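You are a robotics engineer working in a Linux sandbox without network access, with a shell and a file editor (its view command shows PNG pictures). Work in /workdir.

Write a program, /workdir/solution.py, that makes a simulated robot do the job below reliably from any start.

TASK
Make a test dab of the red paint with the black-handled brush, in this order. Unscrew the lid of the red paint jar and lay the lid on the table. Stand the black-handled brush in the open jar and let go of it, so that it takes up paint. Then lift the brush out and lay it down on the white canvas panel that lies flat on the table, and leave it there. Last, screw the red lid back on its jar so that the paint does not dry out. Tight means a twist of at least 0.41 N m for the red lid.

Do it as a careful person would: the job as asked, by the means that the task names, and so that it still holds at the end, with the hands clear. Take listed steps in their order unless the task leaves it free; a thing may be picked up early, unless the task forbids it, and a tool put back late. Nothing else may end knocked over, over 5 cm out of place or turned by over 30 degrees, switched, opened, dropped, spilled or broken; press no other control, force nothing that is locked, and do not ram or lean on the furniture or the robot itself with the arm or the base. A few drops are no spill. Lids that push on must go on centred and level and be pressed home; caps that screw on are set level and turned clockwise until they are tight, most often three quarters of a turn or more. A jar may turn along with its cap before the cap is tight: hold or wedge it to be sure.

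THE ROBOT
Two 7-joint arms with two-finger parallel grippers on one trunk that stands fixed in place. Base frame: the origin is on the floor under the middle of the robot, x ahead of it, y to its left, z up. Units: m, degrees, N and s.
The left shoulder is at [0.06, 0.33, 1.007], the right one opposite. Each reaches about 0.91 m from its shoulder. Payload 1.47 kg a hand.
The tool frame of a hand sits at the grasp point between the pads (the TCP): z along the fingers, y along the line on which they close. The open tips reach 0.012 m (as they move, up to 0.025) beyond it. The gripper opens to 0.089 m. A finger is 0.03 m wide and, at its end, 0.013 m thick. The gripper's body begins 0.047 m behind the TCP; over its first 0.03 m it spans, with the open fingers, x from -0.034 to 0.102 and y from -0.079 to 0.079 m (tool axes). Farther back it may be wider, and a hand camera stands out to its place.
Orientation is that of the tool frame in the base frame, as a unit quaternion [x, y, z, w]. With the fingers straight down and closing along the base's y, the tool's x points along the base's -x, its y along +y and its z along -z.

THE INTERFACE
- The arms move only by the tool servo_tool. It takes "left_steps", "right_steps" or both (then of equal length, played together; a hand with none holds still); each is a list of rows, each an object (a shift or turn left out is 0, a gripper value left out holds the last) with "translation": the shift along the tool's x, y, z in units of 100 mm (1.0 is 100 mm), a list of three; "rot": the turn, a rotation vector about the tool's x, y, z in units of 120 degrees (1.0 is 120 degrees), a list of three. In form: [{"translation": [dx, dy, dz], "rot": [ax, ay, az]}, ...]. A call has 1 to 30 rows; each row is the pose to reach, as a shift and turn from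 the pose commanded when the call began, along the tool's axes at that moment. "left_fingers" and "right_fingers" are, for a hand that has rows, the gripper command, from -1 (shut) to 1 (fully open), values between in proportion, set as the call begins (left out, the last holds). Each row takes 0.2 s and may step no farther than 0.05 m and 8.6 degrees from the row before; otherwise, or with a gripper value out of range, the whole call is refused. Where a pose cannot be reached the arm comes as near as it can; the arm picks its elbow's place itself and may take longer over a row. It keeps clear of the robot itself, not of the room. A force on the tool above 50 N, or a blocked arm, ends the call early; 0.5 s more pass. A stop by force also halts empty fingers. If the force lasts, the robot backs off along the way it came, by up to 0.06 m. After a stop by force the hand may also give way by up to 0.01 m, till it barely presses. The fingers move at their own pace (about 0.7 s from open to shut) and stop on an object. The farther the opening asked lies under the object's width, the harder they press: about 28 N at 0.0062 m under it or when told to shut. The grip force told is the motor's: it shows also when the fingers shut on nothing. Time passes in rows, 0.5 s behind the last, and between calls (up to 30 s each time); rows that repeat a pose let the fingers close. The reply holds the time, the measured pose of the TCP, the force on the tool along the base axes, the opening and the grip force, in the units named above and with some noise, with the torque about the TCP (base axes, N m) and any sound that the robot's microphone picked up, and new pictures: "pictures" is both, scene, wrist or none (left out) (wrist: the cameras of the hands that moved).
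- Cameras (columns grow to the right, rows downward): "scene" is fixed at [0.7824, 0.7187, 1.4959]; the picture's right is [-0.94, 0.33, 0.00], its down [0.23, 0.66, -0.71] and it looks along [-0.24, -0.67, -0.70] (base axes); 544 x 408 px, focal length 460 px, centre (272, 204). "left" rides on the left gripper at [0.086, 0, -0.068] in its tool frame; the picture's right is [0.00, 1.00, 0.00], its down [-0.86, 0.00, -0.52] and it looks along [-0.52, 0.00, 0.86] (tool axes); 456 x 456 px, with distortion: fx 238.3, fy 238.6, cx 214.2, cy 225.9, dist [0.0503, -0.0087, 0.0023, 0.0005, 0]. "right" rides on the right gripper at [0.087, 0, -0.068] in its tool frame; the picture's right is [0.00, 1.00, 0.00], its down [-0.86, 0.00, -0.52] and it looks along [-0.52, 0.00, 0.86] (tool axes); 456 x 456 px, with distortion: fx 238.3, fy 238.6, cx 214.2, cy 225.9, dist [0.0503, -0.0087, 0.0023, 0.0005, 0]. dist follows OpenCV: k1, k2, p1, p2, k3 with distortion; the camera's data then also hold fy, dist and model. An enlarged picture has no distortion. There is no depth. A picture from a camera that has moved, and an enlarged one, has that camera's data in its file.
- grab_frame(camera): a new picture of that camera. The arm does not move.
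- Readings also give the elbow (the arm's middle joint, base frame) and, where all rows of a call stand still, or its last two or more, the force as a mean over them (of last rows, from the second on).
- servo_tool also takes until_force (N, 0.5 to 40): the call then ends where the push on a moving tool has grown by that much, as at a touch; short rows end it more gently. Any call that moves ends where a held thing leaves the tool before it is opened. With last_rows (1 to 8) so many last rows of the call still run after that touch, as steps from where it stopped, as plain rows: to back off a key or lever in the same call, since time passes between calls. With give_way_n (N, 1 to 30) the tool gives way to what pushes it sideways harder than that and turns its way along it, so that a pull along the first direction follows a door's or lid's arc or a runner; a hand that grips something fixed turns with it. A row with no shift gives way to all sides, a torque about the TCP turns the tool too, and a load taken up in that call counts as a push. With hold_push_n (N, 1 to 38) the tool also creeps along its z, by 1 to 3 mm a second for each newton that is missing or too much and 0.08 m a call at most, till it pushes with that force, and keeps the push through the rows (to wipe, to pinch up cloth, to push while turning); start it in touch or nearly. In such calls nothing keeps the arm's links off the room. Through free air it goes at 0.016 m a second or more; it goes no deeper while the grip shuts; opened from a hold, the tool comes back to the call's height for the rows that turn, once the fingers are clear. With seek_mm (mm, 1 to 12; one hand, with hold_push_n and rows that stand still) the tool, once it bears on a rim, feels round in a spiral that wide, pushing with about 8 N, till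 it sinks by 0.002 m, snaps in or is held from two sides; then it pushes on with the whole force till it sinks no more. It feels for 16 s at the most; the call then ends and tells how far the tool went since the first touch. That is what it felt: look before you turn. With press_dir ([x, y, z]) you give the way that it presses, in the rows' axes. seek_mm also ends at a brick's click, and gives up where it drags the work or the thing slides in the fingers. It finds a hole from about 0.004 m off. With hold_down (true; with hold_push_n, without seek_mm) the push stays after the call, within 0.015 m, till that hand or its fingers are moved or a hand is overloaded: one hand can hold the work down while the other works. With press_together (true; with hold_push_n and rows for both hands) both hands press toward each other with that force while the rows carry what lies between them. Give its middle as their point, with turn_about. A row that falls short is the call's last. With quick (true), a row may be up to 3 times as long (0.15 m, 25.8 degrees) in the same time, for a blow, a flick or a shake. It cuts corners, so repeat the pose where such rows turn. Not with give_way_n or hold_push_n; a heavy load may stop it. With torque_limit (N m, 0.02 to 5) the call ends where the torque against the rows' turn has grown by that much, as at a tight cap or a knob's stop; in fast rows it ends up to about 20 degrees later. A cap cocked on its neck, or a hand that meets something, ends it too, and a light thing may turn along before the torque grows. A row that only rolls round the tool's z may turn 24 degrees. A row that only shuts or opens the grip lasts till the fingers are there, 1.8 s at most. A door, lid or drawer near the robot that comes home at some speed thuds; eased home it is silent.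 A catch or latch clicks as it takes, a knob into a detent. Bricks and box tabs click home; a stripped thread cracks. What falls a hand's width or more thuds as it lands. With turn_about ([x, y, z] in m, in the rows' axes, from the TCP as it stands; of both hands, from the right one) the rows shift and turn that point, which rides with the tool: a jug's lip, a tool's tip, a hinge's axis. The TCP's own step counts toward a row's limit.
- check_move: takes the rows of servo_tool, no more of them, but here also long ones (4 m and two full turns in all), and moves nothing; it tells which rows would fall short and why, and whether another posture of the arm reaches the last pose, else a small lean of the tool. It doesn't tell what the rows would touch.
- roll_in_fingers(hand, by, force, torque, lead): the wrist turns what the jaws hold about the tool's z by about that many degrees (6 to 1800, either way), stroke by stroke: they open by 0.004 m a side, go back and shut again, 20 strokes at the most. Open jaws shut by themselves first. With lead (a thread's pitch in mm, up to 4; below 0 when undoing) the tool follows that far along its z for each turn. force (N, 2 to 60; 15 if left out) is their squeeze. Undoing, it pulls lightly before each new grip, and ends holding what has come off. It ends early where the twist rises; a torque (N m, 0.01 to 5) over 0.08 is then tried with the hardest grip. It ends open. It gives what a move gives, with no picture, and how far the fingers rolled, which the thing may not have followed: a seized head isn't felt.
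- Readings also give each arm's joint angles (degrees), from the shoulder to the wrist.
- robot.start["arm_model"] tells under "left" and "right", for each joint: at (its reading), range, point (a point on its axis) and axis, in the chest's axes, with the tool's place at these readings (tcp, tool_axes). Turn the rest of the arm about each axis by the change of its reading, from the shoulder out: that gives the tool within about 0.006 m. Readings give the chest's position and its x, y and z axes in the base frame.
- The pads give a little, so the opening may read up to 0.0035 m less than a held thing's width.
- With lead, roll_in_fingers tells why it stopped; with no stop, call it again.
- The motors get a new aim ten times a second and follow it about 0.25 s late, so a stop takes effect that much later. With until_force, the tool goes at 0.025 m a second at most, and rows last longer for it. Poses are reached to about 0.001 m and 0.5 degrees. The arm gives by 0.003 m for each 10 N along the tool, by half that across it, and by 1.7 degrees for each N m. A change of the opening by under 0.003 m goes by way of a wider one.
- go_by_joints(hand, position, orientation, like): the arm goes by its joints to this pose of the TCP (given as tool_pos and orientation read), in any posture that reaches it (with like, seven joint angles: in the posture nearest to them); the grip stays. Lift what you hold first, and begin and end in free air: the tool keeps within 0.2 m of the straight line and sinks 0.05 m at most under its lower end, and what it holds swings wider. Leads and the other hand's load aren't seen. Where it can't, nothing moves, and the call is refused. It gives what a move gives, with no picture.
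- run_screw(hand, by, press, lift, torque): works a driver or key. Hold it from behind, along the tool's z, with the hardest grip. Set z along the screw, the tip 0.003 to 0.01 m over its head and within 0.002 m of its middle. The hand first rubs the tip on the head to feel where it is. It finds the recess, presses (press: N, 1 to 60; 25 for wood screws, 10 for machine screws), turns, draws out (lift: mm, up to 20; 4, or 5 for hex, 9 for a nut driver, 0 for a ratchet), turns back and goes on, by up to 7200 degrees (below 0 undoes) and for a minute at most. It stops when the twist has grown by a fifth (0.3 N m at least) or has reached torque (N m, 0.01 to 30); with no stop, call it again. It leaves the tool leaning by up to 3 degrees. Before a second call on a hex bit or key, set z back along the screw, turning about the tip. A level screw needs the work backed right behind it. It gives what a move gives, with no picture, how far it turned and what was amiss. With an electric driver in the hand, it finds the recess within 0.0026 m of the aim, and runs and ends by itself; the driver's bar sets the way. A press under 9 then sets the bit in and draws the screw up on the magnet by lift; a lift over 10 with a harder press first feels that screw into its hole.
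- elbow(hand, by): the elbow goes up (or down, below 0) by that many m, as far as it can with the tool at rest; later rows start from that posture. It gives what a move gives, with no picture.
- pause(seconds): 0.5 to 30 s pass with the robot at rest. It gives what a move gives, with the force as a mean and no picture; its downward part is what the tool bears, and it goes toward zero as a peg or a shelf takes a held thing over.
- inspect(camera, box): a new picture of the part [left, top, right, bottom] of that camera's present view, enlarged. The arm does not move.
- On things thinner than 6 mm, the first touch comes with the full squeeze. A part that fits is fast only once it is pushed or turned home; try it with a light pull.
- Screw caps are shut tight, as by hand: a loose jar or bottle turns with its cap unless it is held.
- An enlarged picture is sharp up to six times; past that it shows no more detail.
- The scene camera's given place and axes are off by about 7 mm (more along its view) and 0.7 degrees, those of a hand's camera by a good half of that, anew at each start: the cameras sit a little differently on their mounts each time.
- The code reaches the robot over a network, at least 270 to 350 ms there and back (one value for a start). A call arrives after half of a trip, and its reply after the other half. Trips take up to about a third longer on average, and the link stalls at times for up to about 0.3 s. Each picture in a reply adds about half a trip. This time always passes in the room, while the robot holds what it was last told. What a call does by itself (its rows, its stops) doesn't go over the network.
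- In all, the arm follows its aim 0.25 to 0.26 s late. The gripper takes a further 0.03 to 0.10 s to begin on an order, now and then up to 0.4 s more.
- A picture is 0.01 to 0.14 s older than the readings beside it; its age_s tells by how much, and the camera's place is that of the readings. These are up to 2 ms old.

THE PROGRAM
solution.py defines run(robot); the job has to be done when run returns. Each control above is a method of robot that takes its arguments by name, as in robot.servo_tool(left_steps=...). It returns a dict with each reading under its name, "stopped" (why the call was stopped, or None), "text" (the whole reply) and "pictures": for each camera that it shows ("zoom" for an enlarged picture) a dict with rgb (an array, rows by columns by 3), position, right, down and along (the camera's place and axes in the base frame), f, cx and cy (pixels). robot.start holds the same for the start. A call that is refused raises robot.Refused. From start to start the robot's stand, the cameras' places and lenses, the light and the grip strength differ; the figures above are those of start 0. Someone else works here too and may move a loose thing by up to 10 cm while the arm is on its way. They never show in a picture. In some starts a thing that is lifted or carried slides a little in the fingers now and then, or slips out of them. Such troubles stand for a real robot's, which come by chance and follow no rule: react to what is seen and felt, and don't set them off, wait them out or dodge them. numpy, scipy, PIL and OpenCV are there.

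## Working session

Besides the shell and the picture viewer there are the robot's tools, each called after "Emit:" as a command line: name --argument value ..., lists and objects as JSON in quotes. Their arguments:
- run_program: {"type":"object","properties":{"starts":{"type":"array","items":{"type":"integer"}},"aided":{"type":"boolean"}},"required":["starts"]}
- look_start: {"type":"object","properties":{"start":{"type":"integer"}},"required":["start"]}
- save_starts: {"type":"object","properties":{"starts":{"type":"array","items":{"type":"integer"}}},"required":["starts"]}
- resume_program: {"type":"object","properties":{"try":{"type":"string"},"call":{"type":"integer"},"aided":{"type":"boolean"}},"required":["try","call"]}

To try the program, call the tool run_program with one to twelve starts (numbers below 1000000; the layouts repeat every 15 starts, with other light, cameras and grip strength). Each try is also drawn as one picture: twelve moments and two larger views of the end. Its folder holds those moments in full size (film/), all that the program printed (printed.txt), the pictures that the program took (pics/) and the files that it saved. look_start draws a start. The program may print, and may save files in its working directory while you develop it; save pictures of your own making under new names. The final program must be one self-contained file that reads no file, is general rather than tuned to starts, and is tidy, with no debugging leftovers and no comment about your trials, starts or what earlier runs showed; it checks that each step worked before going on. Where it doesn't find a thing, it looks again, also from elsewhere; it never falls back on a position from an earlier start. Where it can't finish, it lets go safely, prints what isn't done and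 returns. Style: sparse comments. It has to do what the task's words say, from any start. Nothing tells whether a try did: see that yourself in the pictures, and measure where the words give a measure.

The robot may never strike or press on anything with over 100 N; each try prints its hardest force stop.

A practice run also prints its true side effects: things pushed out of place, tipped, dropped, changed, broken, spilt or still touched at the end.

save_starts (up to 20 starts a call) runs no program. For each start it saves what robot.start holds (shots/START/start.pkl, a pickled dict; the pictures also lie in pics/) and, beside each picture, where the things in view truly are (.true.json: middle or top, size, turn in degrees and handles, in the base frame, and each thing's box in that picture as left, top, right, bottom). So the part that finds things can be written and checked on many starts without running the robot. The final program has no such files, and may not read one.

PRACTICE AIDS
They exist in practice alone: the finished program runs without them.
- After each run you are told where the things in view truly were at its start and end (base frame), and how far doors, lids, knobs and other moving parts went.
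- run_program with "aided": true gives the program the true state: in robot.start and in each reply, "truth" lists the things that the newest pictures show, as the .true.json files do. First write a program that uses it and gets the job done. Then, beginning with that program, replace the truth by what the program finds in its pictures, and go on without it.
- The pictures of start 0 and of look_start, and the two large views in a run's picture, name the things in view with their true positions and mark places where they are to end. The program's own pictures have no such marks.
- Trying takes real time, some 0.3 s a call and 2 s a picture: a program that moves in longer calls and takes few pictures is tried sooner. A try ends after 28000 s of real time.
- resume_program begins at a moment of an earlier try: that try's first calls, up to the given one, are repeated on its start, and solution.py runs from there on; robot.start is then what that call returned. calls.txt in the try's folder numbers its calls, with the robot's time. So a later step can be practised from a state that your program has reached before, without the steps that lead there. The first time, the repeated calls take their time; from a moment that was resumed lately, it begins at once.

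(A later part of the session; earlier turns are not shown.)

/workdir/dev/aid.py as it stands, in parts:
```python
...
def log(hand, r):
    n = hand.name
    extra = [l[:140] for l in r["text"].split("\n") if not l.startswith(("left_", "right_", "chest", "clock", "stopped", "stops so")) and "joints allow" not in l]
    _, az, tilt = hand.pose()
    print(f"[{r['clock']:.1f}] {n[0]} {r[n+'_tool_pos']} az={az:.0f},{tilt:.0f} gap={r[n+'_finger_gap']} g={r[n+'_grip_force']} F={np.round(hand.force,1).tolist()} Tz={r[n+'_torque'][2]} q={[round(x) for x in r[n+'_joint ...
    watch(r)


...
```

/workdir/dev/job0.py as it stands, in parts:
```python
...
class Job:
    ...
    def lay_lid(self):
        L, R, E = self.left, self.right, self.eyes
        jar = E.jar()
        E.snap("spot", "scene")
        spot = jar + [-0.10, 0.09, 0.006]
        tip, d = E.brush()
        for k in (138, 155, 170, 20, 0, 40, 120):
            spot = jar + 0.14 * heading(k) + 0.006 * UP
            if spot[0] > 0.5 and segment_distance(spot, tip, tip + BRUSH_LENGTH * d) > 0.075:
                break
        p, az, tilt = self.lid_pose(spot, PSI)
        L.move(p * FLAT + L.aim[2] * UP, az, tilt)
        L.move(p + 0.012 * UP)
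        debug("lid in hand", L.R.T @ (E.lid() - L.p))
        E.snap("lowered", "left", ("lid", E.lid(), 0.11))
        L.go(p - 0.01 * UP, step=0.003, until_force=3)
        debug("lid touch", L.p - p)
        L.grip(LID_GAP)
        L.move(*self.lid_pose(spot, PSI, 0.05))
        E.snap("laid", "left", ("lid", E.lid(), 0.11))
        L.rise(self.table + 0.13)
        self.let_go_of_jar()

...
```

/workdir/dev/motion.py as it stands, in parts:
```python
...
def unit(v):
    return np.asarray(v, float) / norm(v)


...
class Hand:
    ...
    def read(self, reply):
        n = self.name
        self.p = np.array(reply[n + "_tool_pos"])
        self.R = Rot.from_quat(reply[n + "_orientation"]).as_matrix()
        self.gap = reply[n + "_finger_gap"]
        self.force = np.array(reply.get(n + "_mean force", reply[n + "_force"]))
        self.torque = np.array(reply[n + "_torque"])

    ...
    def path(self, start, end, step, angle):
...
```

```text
[280.4] l [0.6462, 0.1042, 0.8207] az=119,10 gap=0.0723 g=0.1 F=[0.7, 0.6, 0.3] Tz=-0.02 q=[47, 41, -35, 94, 38, 50, 114]  
[282.4] l [0.6452, 0.1026, 0.8215] az=119,10 gap=0.0566 g=27.7 F=[-2.1, -1.2, 1.9] Tz=-0.03 q=[48, 40, -35, 94, 38, 50, 114]  
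[286.5] l [0.652, 0.1019, 0.8209] az=29,10 gap=0.0566 g=27.8 F=[0.3, -0.5, 0.7] Tz=-0.28 q=[33, 46, -21, 76, 26, 67, 50] row 16 (left hand): the torque grew by the amount asked; the commanded pose is  
      T red lid [0.647, 0.097, 0.809] 18.0 0
[287.8] l [0.6523, 0.1018, 0.8208] az=43,10 gap=0.0566 g=27.9 F=[0.1, -1.9, 0.6] Tz=0.36 q=[32, 47, -21, 75, 26, 67, 50]  
  twist 0.36 -0.3
[289.1] l [0.6524, 0.1015, 0.8209] az=40,10 gap=0.0566 g=27.7 F=[2.2, 0.0, -1.2] Tz=0.44 q=[32, 47, -21, 75, 25, 67, 47]  
      T red lid [0.647, 0.097, 0.809] 15.0 0
  twist 0.44 -0.4
[290.4] l [0.6527, 0.101, 0.8209] az=38,10 gap=0.0566 g=27.9 F=[1.4, 1.5, 0.6] Tz=0.48 q=[32, 47, -20, 74, 25, 68, 46]  
      T red lid [0.647, 0.097, 0.809] 12.0 0
  twist 0.48 -0.49
[291.7] l [0.653, 0.1008, 0.8209] az=35,10 gap=0.0566 g=27.7 F=[0.9, 0.6, -0.9] Tz=0.53 q=[32, 48, -20, 73, 24, 69, 44]  
      T jar of red paint [0.648, 0.096, 0.781] -80.0 0
  twist 0.53 -0.53
[293.0] l [0.6527, 0.1011, 0.8209] az=33,10 gap=0.0566 g=27.5 F=[2.4, 0.6, -0.3] Tz=0.57 q=[31, 48, -20, 73, 24, 69, 42]  
      T red lid [0.647, 0.097, 0.809] 8.0 0
  twist 0.57 -0.54
[294.3] l [0.6535, 0.1006, 0.8209] az=30,10 gap=0.0566 g=27.8 F=[1.8, 0.7, -1.2] Tz=0.77 q=[31, 48, -19, 72, 23, 70, 40]  
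  twist 0.77 -0.69
[295.6] l [0.6529, 0.0999, 0.821] az=30,10 gap=0.0715 g=0.1 F=[0.7, 0.4, 0.3] Tz=0.02 q=[31, 48, -19, 72, 23, 70, 39]  
[298.3] l [0.6482, 0.1029, 0.8794] az=75,10 gap=0.0715 g=0.1 F=[0.2, 0.1, 0.3] Tz=0.01 q=[37, 38, -27, 82, 29, 66, 78]  
[300.8] l [0.6464, 0.1031, 0.9502] az=75,10 gap=0.0715 g=0.1 F=[0.5, -0.2, 0.1] Tz=0.02 q=[36, 35, -27, 76, 26, 74, 82]  
[302.3] r [0.6447, 0.0871, 0.7799] az=75,-71 gap=0.088 g=0.1 F=[-0.2, -0.1, -0.2] Tz=0.0 q=[34, 53, -12, 91, 117, 57, -141]  
[304.4] r [0.6261, 0.0187, 0.7848] az=75,-71 gap=0.088 g=0.0 F=[0.6, -0.6, 0.7] Tz=0.03 q=[29, 47, -13, 102, 114, 63, -145]  
[306.7] r [0.6108, -0.0392, 0.9563] az=75,-71 gap=0.088 g=0.0 F=[0.4, -1.0, 0.8] Tz=-0.04 q=[28, 20, -18, 114, 98, 62, -130]  
[309.7] r [0.4046, -0.4908, 1.0508] az=90,0 gap=0.0887 g=0.1 F=[0.1, 0.4, 0.0] Tz=0.03 q=[-23, -19, -2, 122, 0, 77, -114]

start 13: the program ran to its end; ended at 288 s after 183 calls; force stops 0; side effects: none; picture: runs/014_start13/film.png
truly, at the start (base frame, m): jar of red paint middle [0.65, 0.1, 0.781], turned -90.0 degrees; paint brush middle [0.65, 0.25, 0.753], turned -90.0 degrees; small canvas panel middle [0.68, -0.21, 0.752], turned -90.0 degrees; red lid middle [0.65, 0.1, 0.809], turned -90.0 degrees
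truly, at the end (base frame, m): jar of red paint middle [0.649, 0.096, 0.781], turned -80.0 degrees; paint brush middle [0.679, -0.212, 0.757], turned -39.0 degrees; small canvas panel middle [0.68, -0.211, 0.752], turned -90.0 degrees; red lid middle [0.649, 0.096, 0.809], turned 8.0 degrees; rinse glass middle [0.935, 0.076, 0.779], turned -105.0 degrees; black turntable middle [0.986, 0.268, 0.813], turned to -0.0 degrees (shut 0.0, open 360.0)
truly, parts that move: black turntable turns from 0 (shut) to 360 (open) degrees: -0 at the start, -0 to -0 on the way, -0 at the end
g=27.3 F=[1.7, 1.5, 3.9] Tz=0.07 q=[31, 48, -20, 71, 23, 71, 38]  
      T red lid [0.648, 0.096, 0.81] 91.0 0
[256.5] l [0.6532, 0.0991, 0.8254] az=30,10 gap=0.0722 g=0.0 F=[0.8, -0.0, 1.1] Tz=-0.04 q=[31, 48, -20, 71, 23, 71, 38]  
[259.9] l [0.6464, 0.1007, 0.8259] az=120,10 gap=0.0722 g=0.2 F=[0.4, 0.3, 0.4] Tz=0.01 q=[50, 41, -38, 93, 40, 51, 115]  
[261.7] l [0.6465, 0.1004, 0.8259] az=120,10 gap=0.0571 g=27.2 F=[-0.2, 0.1, 0.4] Tz=0.02 q=[50, 41, -38, 93, 40, 51, 116]  
[265.8] l [0.6518, 0.0999, 0.8254] az=30,10 gap=0.0571 g=27.5 F=[0.2, 0.2, 1.1] Tz=-0.25 q=[33, 47, -23, 75, 27, 68, 51] row 16 (left hand): the torque grew by the amount asked; the commanded pose is  
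      T red lid [0.649, 0.096, 0.809] 17.0 0
[267.0] l [0.6523, 0.0997, 0.8254] az=44,10 gap=0.0571 g=28.0 F=[0.4, 0.4, 0.4] Tz=0.24 q=[33, 47, -22, 74, 27, 68, 50]  
  twist 0.24 -0.26
[268.3] l [0.6527, 0.0993, 0.8252] az=41,10 gap=0.0571 g=28.1 F=[0.5, -0.7, -0.2] Tz=0.41 q=[33, 47, -22, 74, 26, 69, 48]  
      T red lid [0.649, 0.096, 0.809] 13.0 0
  twist 0.41 -0.43
[269.6] l [0.6529, 0.0992, 0.8252] az=39,10 gap=0.0571 g=27.8 F=[0.0, -0.9, -0.8] Tz=0.48 q=[32, 48, -22, 73, 26, 70, 46]  
      T jar of red paint [0.649, 0.096, 0.781] -80.0 0
  twist 0.48 -0.49
[270.8] l [0.6532, 0.099, 0.8251] az=36,10 gap=0.0571 g=27.6 F=[-0.2, -0.8, 0.4] Tz=0.51 q=[32, 48, -21, 72, 25, 70, 44]  
      T red lid [0.649, 0.096, 0.809] 9.0 0
  twist 0.51 -0.5
[272.1] l [0.6531, 0.099, 0.8254] az=34,10 gap=0.0571 g=27.7 F=[-0.8, 0.4, -0.1] Tz=0.61 q=[32, 48, -21, 71, 24, 71, 42]  
      T red lid [0.649, 0.096, 0.809] 6.0 0
  twist 0.61 -0.59
[273.3] l [0.6531, 0.0989, 0.8254] az=34,10 gap=0.0722 g=0.1 F=[0.1, 0.1, -0.1] Tz=-0.02 q=[32, 48, -20, 71, 24, 71, 42]  
[275.8] l [0.65, 0.0986, 0.8788] az=75,10 gap=0.0722 g=0.1 F=[0.9, -0.3, -1.1] Tz=0.0 q=[38, 39, -28, 80, 30, 66, 78]  
[278.1] l [0.6492, 0.0987, 0.9476] az=75,10 gap=0.0722 g=0.1 F=[0.1, 1.2, -0.2] Tz=-0.01 q=[37, 36, -28, 74, 27, 75, 82]  
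[279.4] r [0.6458, 0.0863, 0.78] az=75,-71 gap=0.0881 g=0.1 F=[-0.1, 0.2, -0.0] Tz=0.01 q=[34, 53, -12, 91, 117, 57, -140]  
[281.4] r [0.6276, 0.0187, 0.7847] az=75,-71 gap=0.0881 g=0.1 F=[-0.6, -0.4, 0.0] Tz=0.01 q=[30, 47, -14, 102, 114, 63, -145]  
[283.7] r [0.6114, -0.0411, 0.9559] az=75,-71 gap=0.0881 g=0.2 F=[0.0, -0.6, 0.7] Tz=-0.01 q=[28, 20, -18, 115, 98, 62, -130]  
[286.9] r [0.4044, -0.4911, 1.0501] az=90,0 gap=0.0881 g=0.0 F=[-0.1, -0.2, -0.8] Tz=0.0 q=[-23, -19, -2, 123, 0, 77, -114]
```

```bash
cd /workdir; for s in 1 2 4 5 6 7 8 9 10 11 12 13; do echo "S$s: $(grep -E "^  (sunk|lid in hand|in hand|lid touch)" runs/014_start$s/printed.txt | sed -e 's/  */ /g' -e 's/lid in hand/LH/' -e 's/in hand/BH/' -e 's/0\.0/.0/g'| cut -c1-60 | tr '\n' '|' | cut -c1-520)"; done | grep -E "^S(2|5|6|12)"; echo; awk '/== unscrew/{f=1} /== lay_lid/{f=0} f' runs/014_start6/printed.txt | sed -e 's/q=\[[^]]*\]//' | cut -c1-110 | grep -v "T red" | sed -n 12,40p
```

```text
S2:  LH [.0001, .0006, .0177]| lid touch [.0001, -.0008, .002]| BH [0.1008, .0027, .0661] [-0.9331, -.0244, -0.3588]| BH [0.1026, .0018, .0625] [-0.9468, -.0169, -0.3213]| BH [.0857, -.0001, .0945] [-0.7887, -.0004, -0.6148]| BH [.0845, -.0009, .0949] [-0.7859, .0036, -0.6184]| BH [.0821, .0003, .099] [-0.7445, -.0035, -0.6676]| LH [.0006, .0005, .0192]| LH [.0005, -.0001, .0186]| sunk [.0006, .0006, .0026] [-1.66, 0.17, 6.12]|
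S5:  LH [-.0027, .0002, .0184]| lid touch [.0006, -.0003, .0019]| BH [0.1008, -.0015, .0646] [-0.9354, .0047, -0.3536]| BH [0.1025, -.0011, .0605] [-0.9493, .0068, -0.3142]| BH [.0865, -.0002, .0926] [-0.8025, .0037, -0.5966]| BH [.0874, .0001, .0939] [-0.8001, -.0006, -0.5999]| BH [.0843, .0002, .0959] [-0.7765, -.0005, -0.6301]| LH [-.0003, .0, .0189]| LH [-.0008, -.0002, .0182]| sunk [-.0005, .0041, .0028] [-0.92, -0.49, 7.73]|
S6:  LH [-.0036, -.0005, .021]| lid touch [.0007, -.0007, .0046]| BH [0.1015, .0006, .0669] [-0.9323, -.0056, -0.3617]| BH [0.1047, -.0002, .0636] [-0.9448, .0013, -0.3277]| BH [.0869, .0006, .0926] [-0.7986, -.002, -0.6018]| BH [.0862, -.0006, .0922] [-0.7971, .0, -0.6038]| BH [.0823, .0007, .0979] [-0.7541, -.0006, -0.6568]| LH [.0005, -.0003, .0187]| LH [.0004, -.0008, .0187]| sunk [-.0005, -.0009, .0026] [-1.48, 0.68, 6.57]|
S12:  LH [-.0007, -.0002, .0165]| lid touch [-.0004, .0006, .0019]| BH [.0989, .0017, .0653] [-0.9337, -.0177, -0.3577]| BH [0.1003, .0011, .0633] [-0.9447, -.0052, -0.328]| BH [.0847, -.0004, .0958] [-0.7799, .0001, -0.6259]| BH [.0839, -.0002, .0958] [-0.7768, .0013, -0.6297]| BH [.0807, .0002, 0.1002] [-0.7422, .0018, -0.6702]| LH [.0027, .0001, .0191]| LH [.0024, .0003, .0176]| sunk [-.0009, .004, .0031] [-1.25, -0.64, 7.7]|

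[35.7] l [0.6526, 0.1513, 0.8253] az=30,10 gap=0.072 g=0.0 F=[-0.4, -0.9, 0.1] Tz=-0.01   
[37.4] l [0.6527, 0.1518, 0.8255] az=30,10 gap=0.0579 g=28.3 F=[-0.2, -0.1, 0.1] Tz=-0.01   
[38.9] l [0.6523, 0.15, 0.8257] az=36,10 gap=0.0579 g=27.2 F=[-2.5, -1.4, 1.9] Tz=-0.37   
      T jar of red paint [0.65, 0.148, 0.781] -85.0 0
[40.4] l [0.6516, 0.1491, 0.8255] az=42,10 gap=0.0579 g=27.4 F=[-2.6, -0.8, 1.2] Tz=-0.53   
      T jar of red paint [0.649, 0.147, 0.781] -79.0 0
[41.9] l [0.6513, 0.149, 0.8256] az=48,10 gap=0.0579 g=27.6 F=[-3.8, -2.1, 1.6] Tz=-0.72   
      T jar of red paint [0.649, 0.147, 0.781] -76.0 1
[43.4] l [0.6511, 0.1494, 0.8256] az=54,10 gap=0.0579 g=27.8 F=[-3.6, -1.4, 1.2] Tz=-0.65   
[44.8] l [0.6505, 0.1498, 0.8257] az=60,10 gap=0.0579 g=27.9 F=[-2.6, -1.9, 1.2] Tz=-0.46   
[47.3] l [0.6482, 0.15, 0.8265] az=120,10 gap=0.0579 g=27.7 F=[-3.3, -3.3, 1.7] Tz=-0.09   
[49.0] l [0.648, 0.1499, 0.8265] az=120,10 gap=0.0722 g=0.1 F=[-0.1, -0.2, -0.1] Tz=0.0   
      T jar of red paint [0.649, 0.145, 0.781] -78.0 1
[52.2] l [0.6525, 0.1513, 0.8249] az=30,10 gap=0.0722 g=0.1 F=[0.5, 0.2, -0.5] Tz=-0.01   
[54.2] l [0.6534, 0.1501, 0.8272] az=30,10 gap=0.0572 g=27.4 F=[0.6, -1.6, 1.8] Tz=-0.01   
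      T jar of red paint [0.648, 0.147, 0.781] -77.0 1
[57.6] l [0.6479, 0.1506, 0.8282] az=120,10 gap=0.0572 g=27.7 F=[-3.5, -1.9, 3.6] Tz=-0.09   
      T jar of red paint [0.651, 0.145, 0.781] -78.0 1
[59.3] l [0.648, 0.1505, 0.8278] az=120,10 gap=0.0721 g=0.1 F=[0.1, -0.1, 0.2] Tz=0.01   
      T jar of red paint [0.649, 0.145, 0.781] -78.0 1
[62.5] l [0.6534, 0.1522, 0.8268] az=30,10 gap=0.0725 g=0.1 F=[0.5, 0.3, 1.2] Tz=0.02   
[64.3] l [0.6541, 0.151, 0.8285] az=30,10 gap=0.0572 g=28.4 F=[1.1, -1.5, 2.1] Tz=0.04   
      T jar of red paint [0.648, 0.147, 0.781] -77.0 1
[67.5] l [0.6467, 0.1512, 0.829] az=120,10 gap=0.0572 g=27.7 F=[-3.5, -1.3, 4.2] Tz=-0.05   
      T jar of red paint [0.65, 0.145, 0.781] -78.0 1
[69.8] l [0.6466, 0.1524, 0.8319] az=120,10 gap=0.0572 g=27.9 F=[-2.5, -1.2, -4.0] Tz=0.01   
      T jar of red paint [0.65, 0.146, 0.784] -78.0 0
  pull [-2.48, -1.22, -4.05] [2.42, 0.76, 2.49] 0.0024 [-0.002, -0.0001, 0.0045]
[70.8] l [0.648, 0.1504, 0.8291] az=120,10 gap=0.0572 g=27.9 F=[-6.1, -1.3, 2.4] Tz=-0.08   
```

```bash
cd /workdir && awk '/lid in hand/{n++} n>=2' runs/014_start5/printed.txt | sed -e 's/q=\[[^]]*\]//' | cut -c1-200 | head -36; echo; awk '/lid in hand/{n++} n>=2' runs/014_start12/printed.txt | sed -e 's/q=\[[^]]*\]//' | cut -c1-200 | head -16
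```

```text
  lid in hand [-0.0003, 0.0, 0.0189]
[235.7] l [0.6481, 0.1004, 0.8518] az=120,10 gap=0.057 g=28.0 F=[0.0, 0.2, -0.1] Tz=-0.01   
      T red lid [0.65, 0.097, 0.834] -89.0 0
  lid in hand [-0.0008, -0.0002, 0.0182]
[238.6] l [0.6475, 0.1012, 0.842] az=120,10 gap=0.057 g=28.2 F=[0.2, -0.3, 0.4] Tz=0.0   
      T red lid [0.65, 0.098, 0.824] -89.0 0
[240.6] l [0.6482, 0.1009, 0.8359] az=120,10 gap=0.057 g=28.0 F=[1.0, -0.5, -0.3] Tz=-0.01  row 5 (left hand): the force on the tool changed by as much as was asked; the c 
      T red lid [0.65, 0.098, 0.818] -89.0 0
[258.5] l [0.6477, 0.1046, 0.8296] az=120,10 gap=0.057 g=27.6 F=[-0.9, -0.5, 7.7] Tz=0.07   ['the left tool went since the first touch: [-0.0014, 0.0044, 0.0002]']
      T jar of red paint [0.649, 0.101, 0.781] -78.0 1
      T red lid [0.649, 0.101, 0.812] -91.0 1
  sunk [-0.0005, 0.0041, 0.0028] [-0.92, -0.49, 7.73]
[259.5] l [0.6477, 0.1044, 0.8295] az=118,11 gap=0.057 g=27.6 F=[-2.5, -3.4, 10.7] Tz=0.06   
[264.0] l [0.6529, 0.1019, 0.8289] az=28,11 gap=0.057 g=27.8 F=[-1.5, -3.6, 10.2] Tz=0.06   
      T red lid [0.649, 0.1, 0.811] 179.0 0
[266.1] l [0.6524, 0.1014, 0.8291] az=28,11 gap=0.0718 g=0.0 F=[0.2, -0.5, -0.2] Tz=0.02   
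      T jar of red paint [0.651, 0.096, 0.781] -78.0 0
      T red lid [0.651, 0.097, 0.811] 178.0 0
[269.4] l [0.6464, 0.1074, 0.821] az=118,11 gap=0.0718 g=0.1 F=[0.2, 1.3, 0.5] Tz=0.0   
[271.2] l [0.6457, 0.1066, 0.8214] az=118,11 gap=0.0575 g=27.5 F=[-1.9, -0.7, 0.4] Tz=-0.03   
[275.8] l [0.6553, 0.1064, 0.8207] az=32,10 gap=0.0575 g=27.9 F=[1.1, -0.3, 0.2] Tz=-0.05  row 18 (left hand): the torque grew by the amount asked; the commanded pose is  
      T jar of red paint [0.646, 0.1, 0.781] -78.0 0
      T red lid [0.646, 0.101, 0.81] 93.0 0
[277.1] l [0.6556, 0.1066, 0.8207] az=29,10 gap=0.0575 g=27.9 F=[1.0, -0.6, -0.9] Tz=0.12   
  twist 0.12 -0.12
[278.4] l [0.6562, 0.1062, 0.8208] az=27,10 gap=0.0575 g=28.1 F=[-0.3, -1.2, 0.0] Tz=0.1   
      T red lid [0.646, 0.101, 0.81] 88.0 1
  twist 0.1 -0.13
[279.7] l [0.6562, 0.1054, 0.8208] az=24,10 gap=0.0575 g=27.6 F=[0.1, 0.0, 0.0] Tz=0.21   
  twist 0.21 -0.23
[280.9] l [0.6566, 0.1054, 0.8208] az=22,10 gap=0.0575 g=28.1 F=[-0.3, 0.6, -1.0] Tz=0.32   
      T red lid [0.646, 0.101, 0.81] 83.0 1
  twist 0.32 -0.28
[282.2] l [0.6563, 0.1056, 0.8211] az=22,10 gap=0.0724 g=0.1 F=[-0.1, 0.2, 0.0] Tz=0.0   
      T jar of red paint [0.646, 0.102, 0.782] -78.0 1
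      T red lid [0.646, 0.103, 0.81] 84.0 1

  lid in hand [0.0027, 0.0001, 0.0191]
[235.9] l [0.6495, 0.0975, 0.8517] az=120,10 gap=0.0569 g=27.9 F=[0.8, 0.0, -0.4] Tz=0.03   
      T red lid [0.65, 0.097, 0.833] -89.0 0
  lid in hand [0.0024, 0.0003, 0.0176]
[238.6] l [0.6487, 0.0986, 0.8407] az=120,10 gap=0.0569 g=27.7 F=[-0.5, 0.3, -0.2] Tz=0.0   
      T red lid [0.649, 0.098, 0.822] -88.0 0
[240.4] l [0.6483, 0.0968, 0.8358] az=120,10 gap=0.0569 g=27.9 F=[1.2, 0.2, -0.6] Tz=0.01  row 5 (left hand): the force on the tool changed by as much as was asked; the c 
      T red lid [0.648, 0.096, 0.817] -88.0 0
[258.3] l [0.6465, 0.1005, 0.8298] az=120,10 gap=0.0569 g=27.4 F=[-1.2, -0.6, 7.7] Tz=-0.05   ['the left tool went since the first touch: [-0.0021, 0.0043, 0.0001]']
      T jar of red paint [0.647, 0.1, 0.781] -76.0 0
      T red lid [0.647, 0.1, 0.812] -90.0 0
  sunk [-0.0009, 0.004, 0.0031] [-1.25, -0.64, 7.7]
[259.4] l [0.6467, 0.1003, 0.8297] az=119,11 gap=0.0569 g=28.0 F=[-4.0, -2.7, 11.4] Tz=-0.06   
[264.1] l [0.6479, 0.0997, 0.8292] az=29,11 gap=0.0569 g=28.0 F=[-5.4, -2.6, 12.2] Tz=0.04   
      T red lid [0.647, 0.1, 0.811] -180.0 0
[266.2] l [0.6474, 0.099, 0.8294] az=29,11 gap=0.0719 g=0.1 F=[0.1, -0.4, -0.3] Tz=0.01   
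```

```bash
cd /workdir && awk '/== unscrew/{f=1} /== pick_brush/{f=0} f' runs/014_start6/printed.txt | sed -e 's/q=\[[^]]*\]//' | cut -c1-110 | sed -n 47,82p; grep -h -o "row [0-9]* (left hand): the [a-z]* .*" runs/011_start3/printed.txt | sort | uniq | head -3
```

```text
      T jar of red paint [0.65, 0.145, 0.781] -78.0 1
      T red lid [0.65, 0.145, 0.811] -180.0 1
[69.8] l [0.6466, 0.1524, 0.8319] az=120,10 gap=0.0572 g=27.9 F=[-2.5, -1.2, -4.0] Tz=0.01   
      T jar of red paint [0.65, 0.146, 0.784] -78.0 0
      T red lid [0.65, 0.146, 0.814] -180.0 0
  pull [-2.48, -1.22, -4.05] [2.42, 0.76, 2.49] 0.0024 [-0.002, -0.0001, 0.0045]
[70.8] l [0.648, 0.1504, 0.8291] az=120,10 gap=0.0572 g=27.9 F=[-6.1, -1.3, 2.4] Tz=-0.08   
      T jar of red paint [0.651, 0.144, 0.781] -78.0 1
      T red lid [0.652, 0.144, 0.811] 180.0 1
[72.9] l [0.6469, 0.1511, 0.8295] az=120,10 gap=0.0725 g=0.1 F=[-0.7, -0.2, -0.3] Tz=0.01   
      T jar of red paint [0.649, 0.145, 0.781] -78.0 1
      T red lid [0.649, 0.145, 0.811] -180.0 1
[76.1] l [0.6531, 0.1526, 0.8267] az=30,10 gap=0.0725 g=0.1 F=[0.0, 0.0, 0.2] Tz=-0.03   
[77.9] l [0.654, 0.151, 0.8286] az=30,10 gap=0.0574 g=28.1 F=[0.7, -1.8, 1.8] Tz=0.06   
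      T jar of red paint [0.647, 0.147, 0.781] -77.0 1
      T red lid [0.648, 0.147, 0.811] -180.0 1
[81.1] l [0.6471, 0.1518, 0.8291] az=120,10 gap=0.0574 g=28.2 F=[-3.7, -1.6, 4.0] Tz=-0.05   
      T jar of red paint [0.65, 0.145, 0.781] -78.0 1
      T red lid [0.651, 0.145, 0.812] -90.0 1
[83.4] l [0.6476, 0.1517, 0.8344] az=120,10 gap=0.0574 g=27.3 F=[-2.6, -0.8, -0.8] Tz=-0.01   
      T red lid [0.651, 0.145, 0.817] -90.0 0
  pull [-2.65, -0.84, -0.8] [2.77, 1.14, 0.14] 0.0002 [-0.001, -0.0008, 0.0062]
[84.4] l [0.6471, 0.1512, 0.8287] az=120,10 gap=0.0574 g=27.9 F=[-4.1, -1.3, 1.4] Tz=-0.04   
      T red lid [0.651, 0.145, 0.812] -90.0 0
[86.5] l [0.6462, 0.1514, 0.829] az=120,10 gap=0.0721 g=0.0 F=[-0.8, -0.2, 0.2] Tz=0.06   
      T jar of red paint [0.648, 0.145, 0.781] -78.0 0
      T red lid [0.649, 0.146, 0.812] -90.0 0
[89.8] l [0.6524, 0.1521, 0.8287] az=30,10 gap=0.0721 g=0.0 F=[-0.5, -0.1, 0.7] Tz=-0.02   
[91.8] l [0.6537, 0.151, 0.8299] az=30,10 gap=0.0577 g=27.5 F=[1.5, -1.8, 0.8] Tz=0.02   
      T jar of red paint [0.647, 0.147, 0.781] -78.0 0
      T red lid [0.647, 0.147, 0.811] -90.0 0
[95.3] l [0.6465, 0.1489, 0.83] az=120,10 gap=0.0577 g=27.9 F=[-5.2, -3.4, 3.5] Tz=-0.82   
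      T jar of red paint [0.65, 0.142, 0.781] 8.0 1
      T red lid [0.65, 0.142, 0.812] -1.0 1
[97.5] l [0.6465, 0.1521, 0.8351] az=120,10 gap=0.0577 g=28.2 F=[-2.4, -2.9, -0.4] Tz=-0.04   
      T jar of red paint [0.649, 0.144, 0.782] 7.0 3
row 10 (left hand): the force on the tool changed by as much as  []
row 5 (left hand): the torque grew by the amount asked; the comm []
row 6 (left hand): the force on the tool changed by as much as w []
```

```bash
cd /workdir
cat > dev/show.py <<'E'
import sys, glob, pickle, cv2, numpy as np
out, cols, H = sys.argv[1], int(sys.argv[2]), int(sys.argv[3])
ims=[]
for pat in sys.argv[4:]:
    for f in sorted(glob.glob(pat)):
        d=pickle.load(open(f,'rb')); im=np.ascontiguousarray(d['pic']['rgb'][:,:,::-1])
        s=H/max(im.shape[:2]); im=cv2.resize(im,None,fx=s,fy=s,interpolation=cv2.INTER_AREA)
        im=np.pad(im,((0,H-im.shape[0]),(0,H-im.shape[1]),(0,0)))
        cv2.putText(im,f.split('start')[1].split('/')[0]+' '+f.split('look_')[1][:-4],(3,14),0,0.45,(0,160,0),1); ims.append(im)
rows=[np.hstack(ims[i:i+cols]) for i in range(0,len(ims),cols)]
W=max(r.shape[1] for r in rows)
cv2.imwrite(out,np.vstack([np.pad(r,((0,0),(0,W-r.shape[1]),(0,0))) for r in rows]))
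E
ls runs/014_start2/*.pkl | sed -e 's/.*look_//' -e 's/.pkl//' | tr '\n' ' '; python dev/show.py tmp/a.png 6 300 'runs/014_start2/look_0[01]*.pkl' 'runs/014_start2/look_02[0-4]*.pkl'
```

```text
001_start 002_wide 003_over 004_over-lid 005_slant 006_slant-lid 007_slant-fingers 008_ready 009_held 010_held-lid 011_lifted 012_lifted-lid 013_spot 014_lowered 015_lowered-lid 016_laid 017_laid-lid 018_brush 019_brushnear 020_brushnear-brush 021_pinched 022_raised 023_beside 024_beside-jar 025_beside 026_beside-brush 027_above 028_above-jar 029_stands 030_stands 031_stands-brush 032_aside1 033_aside2 034_regrasp 035_out 036_panel 037_panel 038_panelnear 039_dabbed 040_dabbed 041_dabbed-panel 042_over2 043_over2-jar 044_slant2 045_slant2-jar 046_slant2-fingers 047_ready 048_held 049_held-jar 050_fetch 051_fetch-lid 052_gripped 053_gripped-lid 054_carried 055_carried-lid 056_hover 057_hover-lid 058_hover 059_shut 060_shut-lid 061_end 062_end 
```

View /workdir/tmp/a.png

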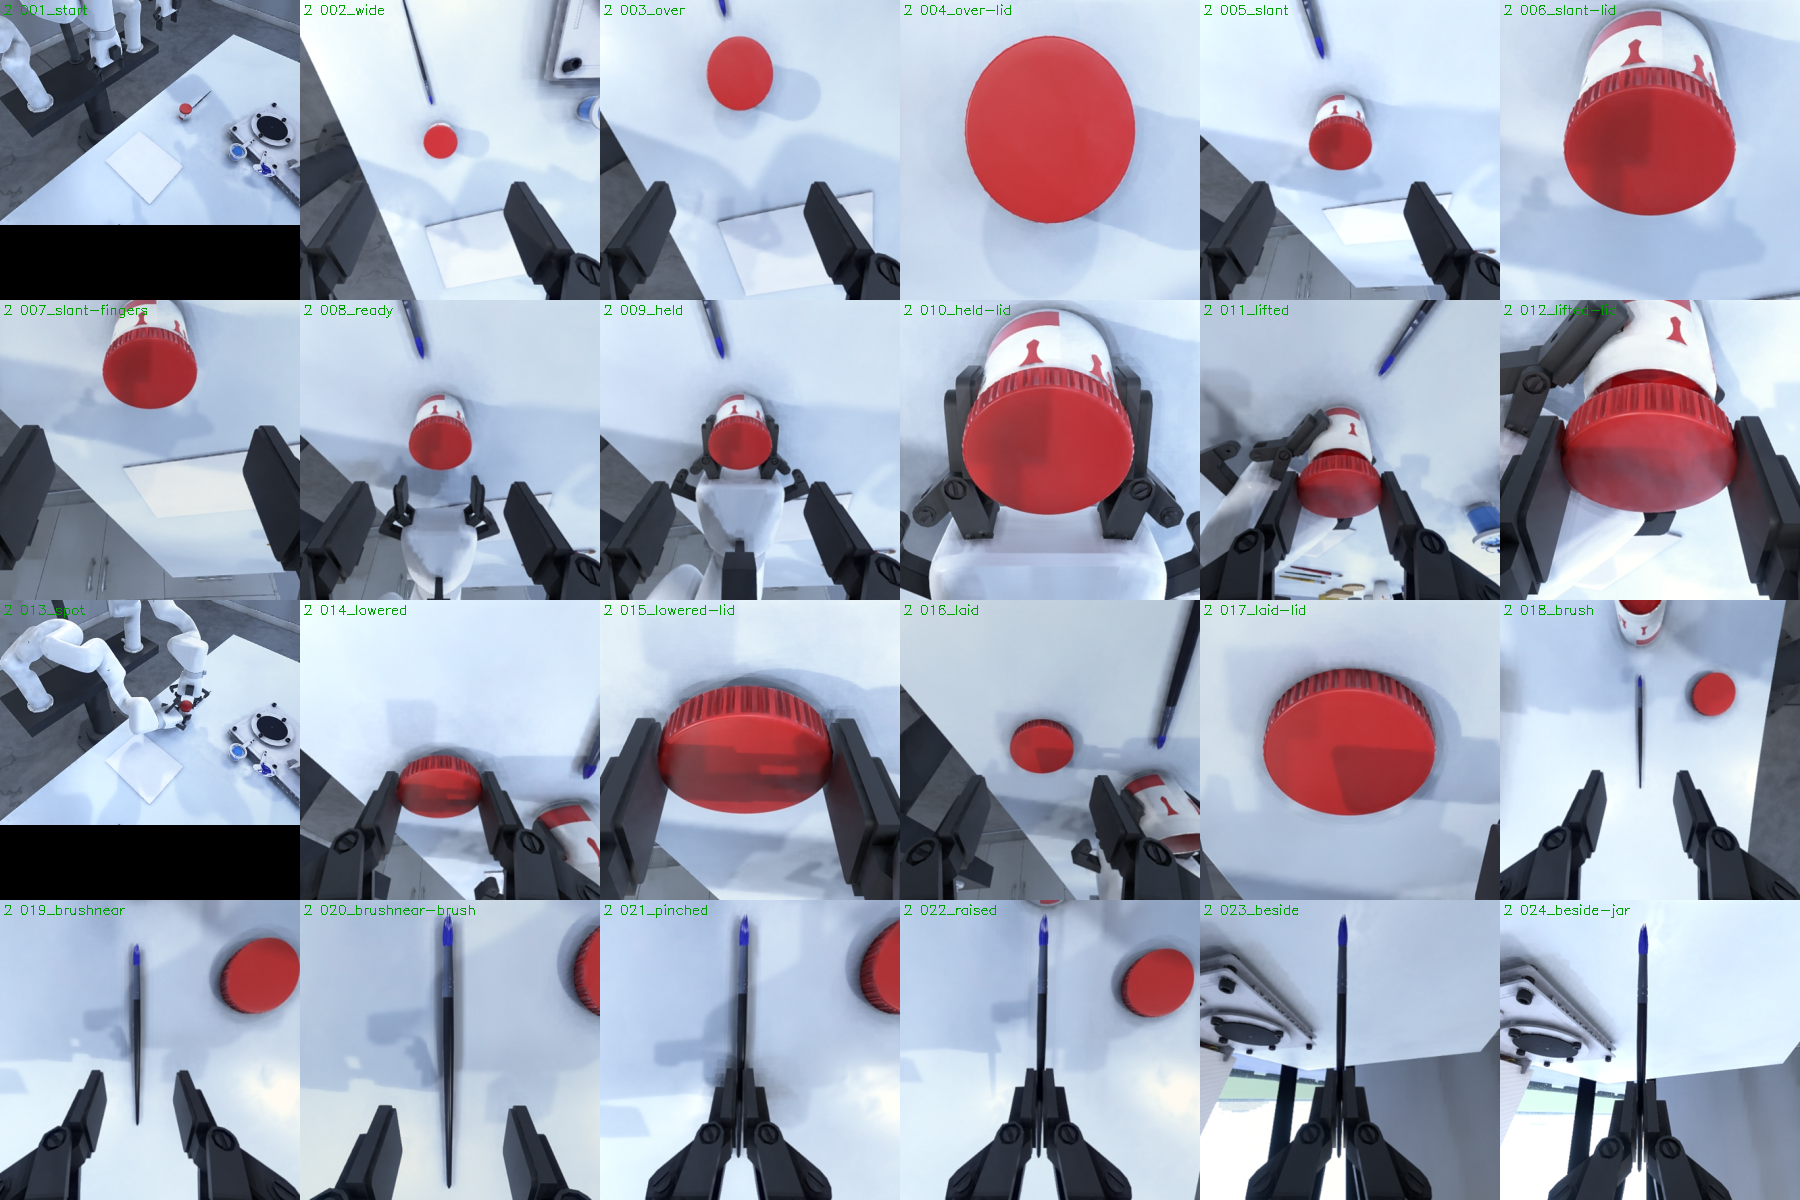

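```bash
cd /workdir && R=runs/014_start2/look_; python dev/show.py tmp/a.png 6 300 ${R}026* ${R}027* ${R}029* ${R}031* ${R}032* ${R}033* ${R}034* ${R}035* ${R}037* ${R}038* ${R}039* ${R}041* ${R}042* ${R}043* ${R}045* ${R}049* ${R}055* ${R}057* 
```

```text
(no output)
```

View /workdir/tmp/a.png

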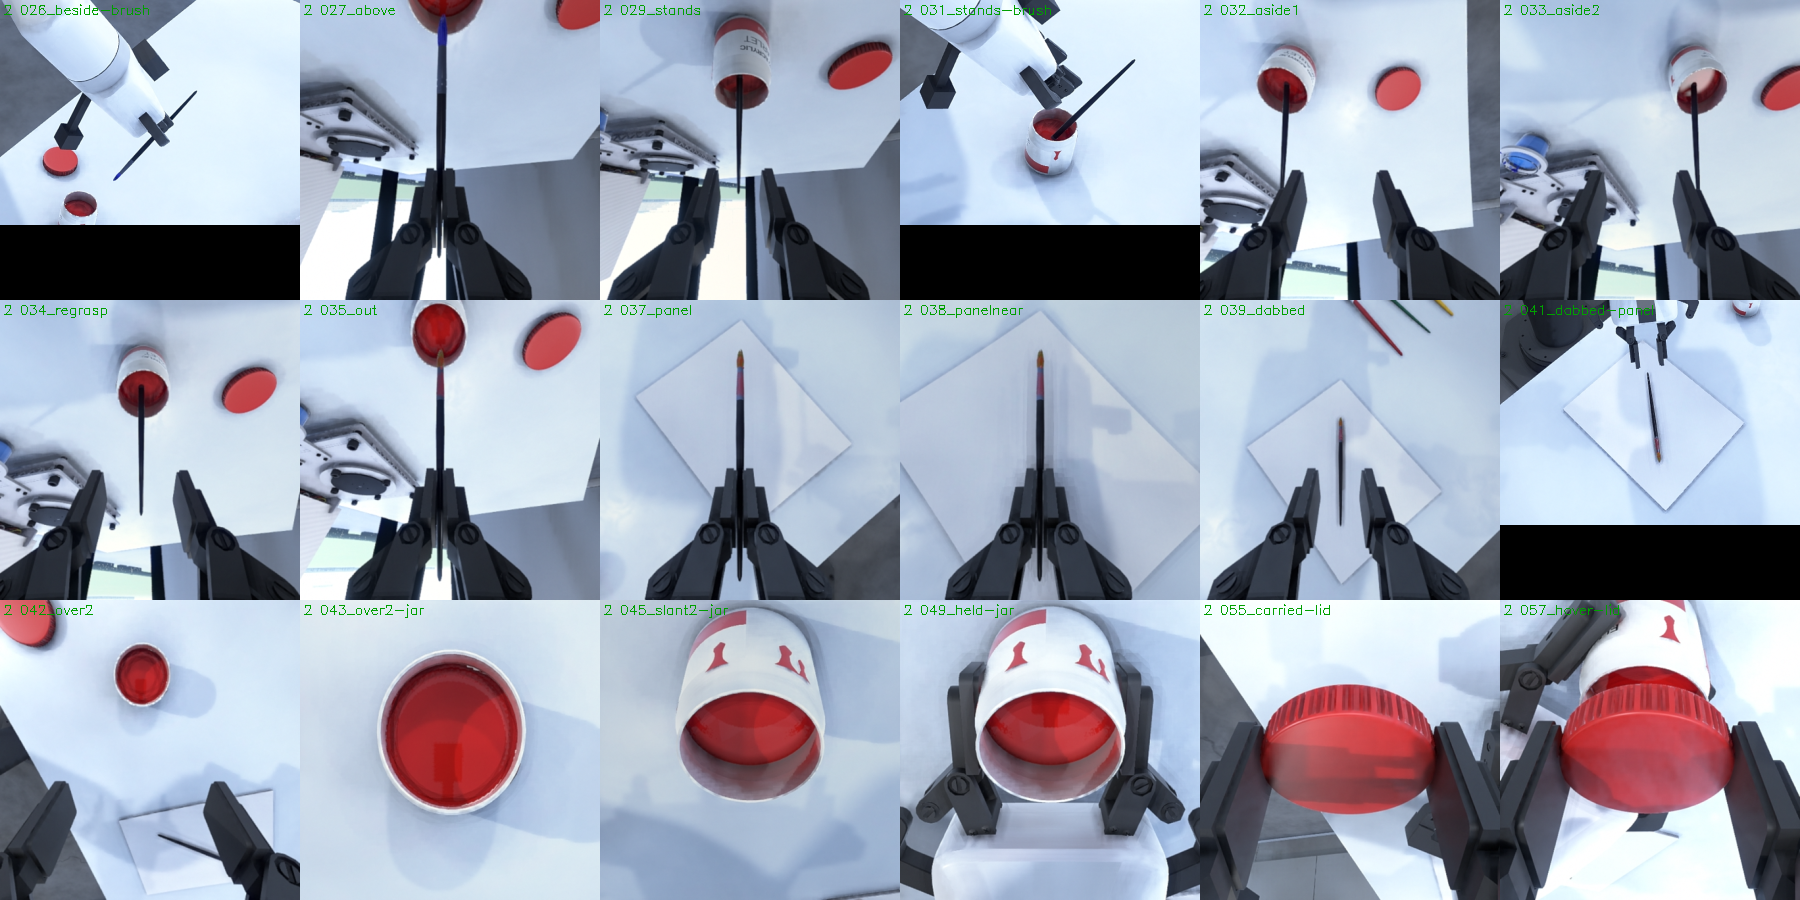

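```bash
cd /workdir && cat > dev/vision.py <<'E'


class View:
    """A picture without distortion, and where it was taken from."""

    def __init__(self, camera, picture, shift=0.0):
        self.camera = camera
        self.f, self.centre = picture["f"], np.array([picture["cx"], picture["cy"]]) - 0.5
        self.position = np.array(picture["position"]) + shift
        self.axes = Rot.from_matrix(np.column_stack([picture[k] for k in ("right", "down", "along")])).as_matrix()
        self.rgb = picture["rgb"].astype(np.float32)
        self.size = np.array(self.rgb.shape[1::-1])
        if "dist" in picture:
            lens = [np.array([[self.f, 0, self.centre[0]], [0, fy, self.centre[1]], [0, 0, 1]])
                    for fy in (picture["fy"], self.f)]
            maps = cv2.initUndistortRectifyMap(lens[0], np.array(picture["dist"]), None, lens[1],
                                               tuple(map(int, self.size)), cv2.CV_32FC1)
            self.rgb = cv2.remap(self.rgb, *maps, cv2.INTER_LINEAR, borderMode=cv2.BORDER_REPLICATE)

    def project(self, points):
        local = (points - self.position) @ self.axes
        return self.centre + self.f * local[..., :2] / np.maximum(local[..., 2:], 1e-3)

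    def ray(self, pixel):
        return unit(self.axes @ np.r_[(pixel - self.centre) / self.f, 1])

    def on_level(self, pixel, z):
        ray = self.ray(pixel)
        return self.position + ray * (z - self.position[2]) / min(ray[2], -0.01)

    def scale(self, point):
        """Pixels to a metre at this point."""
        return self.f / max((point - self.position) @ self.axes[:, 2], 1e-3)

    def shows(self, pixels, margin=1):
        return np.all((pixels >= margin) & (pixels <= self.size - 1 - margin), axis=-1)

    def sample(self, image, pixels):
        u, v = (pixels[..., i].astype(np.float32).reshape(-1, pixels.shape[-2]) for i in (0, 1))
        values = cv2.remap(image, u, v, cv2.INTER_LINEAR, borderMode=cv2.BORDER_REPLICATE)
        return values.reshape(pixels.shape[:-1] + image.shape[2:])
E
cat > dev/vt.py <<'E'
import sys, glob, pickle, os
src=''.join(open('/workdir/dev/'+f).read() for f in ('motion.py','vision.py'))
def debug(*a): pass
exec(compile(src,'src','exec'))
np.set_printoptions(precision=4,suppress=True,linewidth=200)
def load(run,tag,k=0):
    fs=sorted(glob.glob(f'/workdir/runs/{run}/look_*_{tag}.pkl'))
    return pickle.load(open(fs[k],'rb')) if len(fs)>(k if k>=0 else -k-1) else None
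RUNS=sorted(os.path.basename(p) for p in glob.glob('/workdir/runs/01[24]_start*'))
def save(ims,cols,name='/workdir/tmp/a.png'):
    ims=[np.clip(i,0,255).astype(np.uint8)[:,:,::-1] if i.ndim==3 else np.repeat(np.clip(i,0,255).astype(np.uint8)[:,:,None],3,2) for i in ims]
    H=max(i.shape[0] for i in ims); W=max(i.shape[1] for i in ims)
    ims=[np.pad(i,((0,H-i.shape[0]),(0,W-i.shape[1]),(0,0))) for i in ims]
    ims+= [np.zeros_like(ims[0])]*(-len(ims)%cols)
    cv2.imwrite(name,np.vstack([np.hstack(ims[i:i+cols]) for i in range(0,len(ims),cols)]))
def dots(im,uv,c=(0,255,0),r=1):
    for u,v in np.reshape(uv,(-1,2)):
        if abs(u)<5000 and abs(v)<5000: cv2.circle(im,(int(round(u)),int(round(v))),r,c,-1)
E
cat > tmp/t.py <<'E'
exec(open('/workdir/dev/vt.py').read())
ims=[]
for run in RUNS[:3]:
    d=load(run,'brushnear-brush'); v=View('left',d['pic']); print({k:(x if k!='rgb' else 0) for k,x in d['pic'].items() if k in('f','cx','cy')}, d['hands']['left'][2])
    d=load(run,'slant-fingers'); v=View('left',d['pic']); im=v.rgb
    im=255*(im/255)**0.5
    ims.append(cv2.resize(im[150:400,310:456],None,fx=3,fy=3,interpolation=cv2.INTER_CUBIC))
save(ims,3)
E
python tmp/t.py
```

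```text
{'f': 365.2, 'cx': 237.9, 'cy': 259.9} 0.0505
{'f': 368.7, 'cx': 228.4, 'cy': 258.1} 0.0505
{'f': 369.9, 'cx': 227.7, 'cy': 261.9} 0.0504
```

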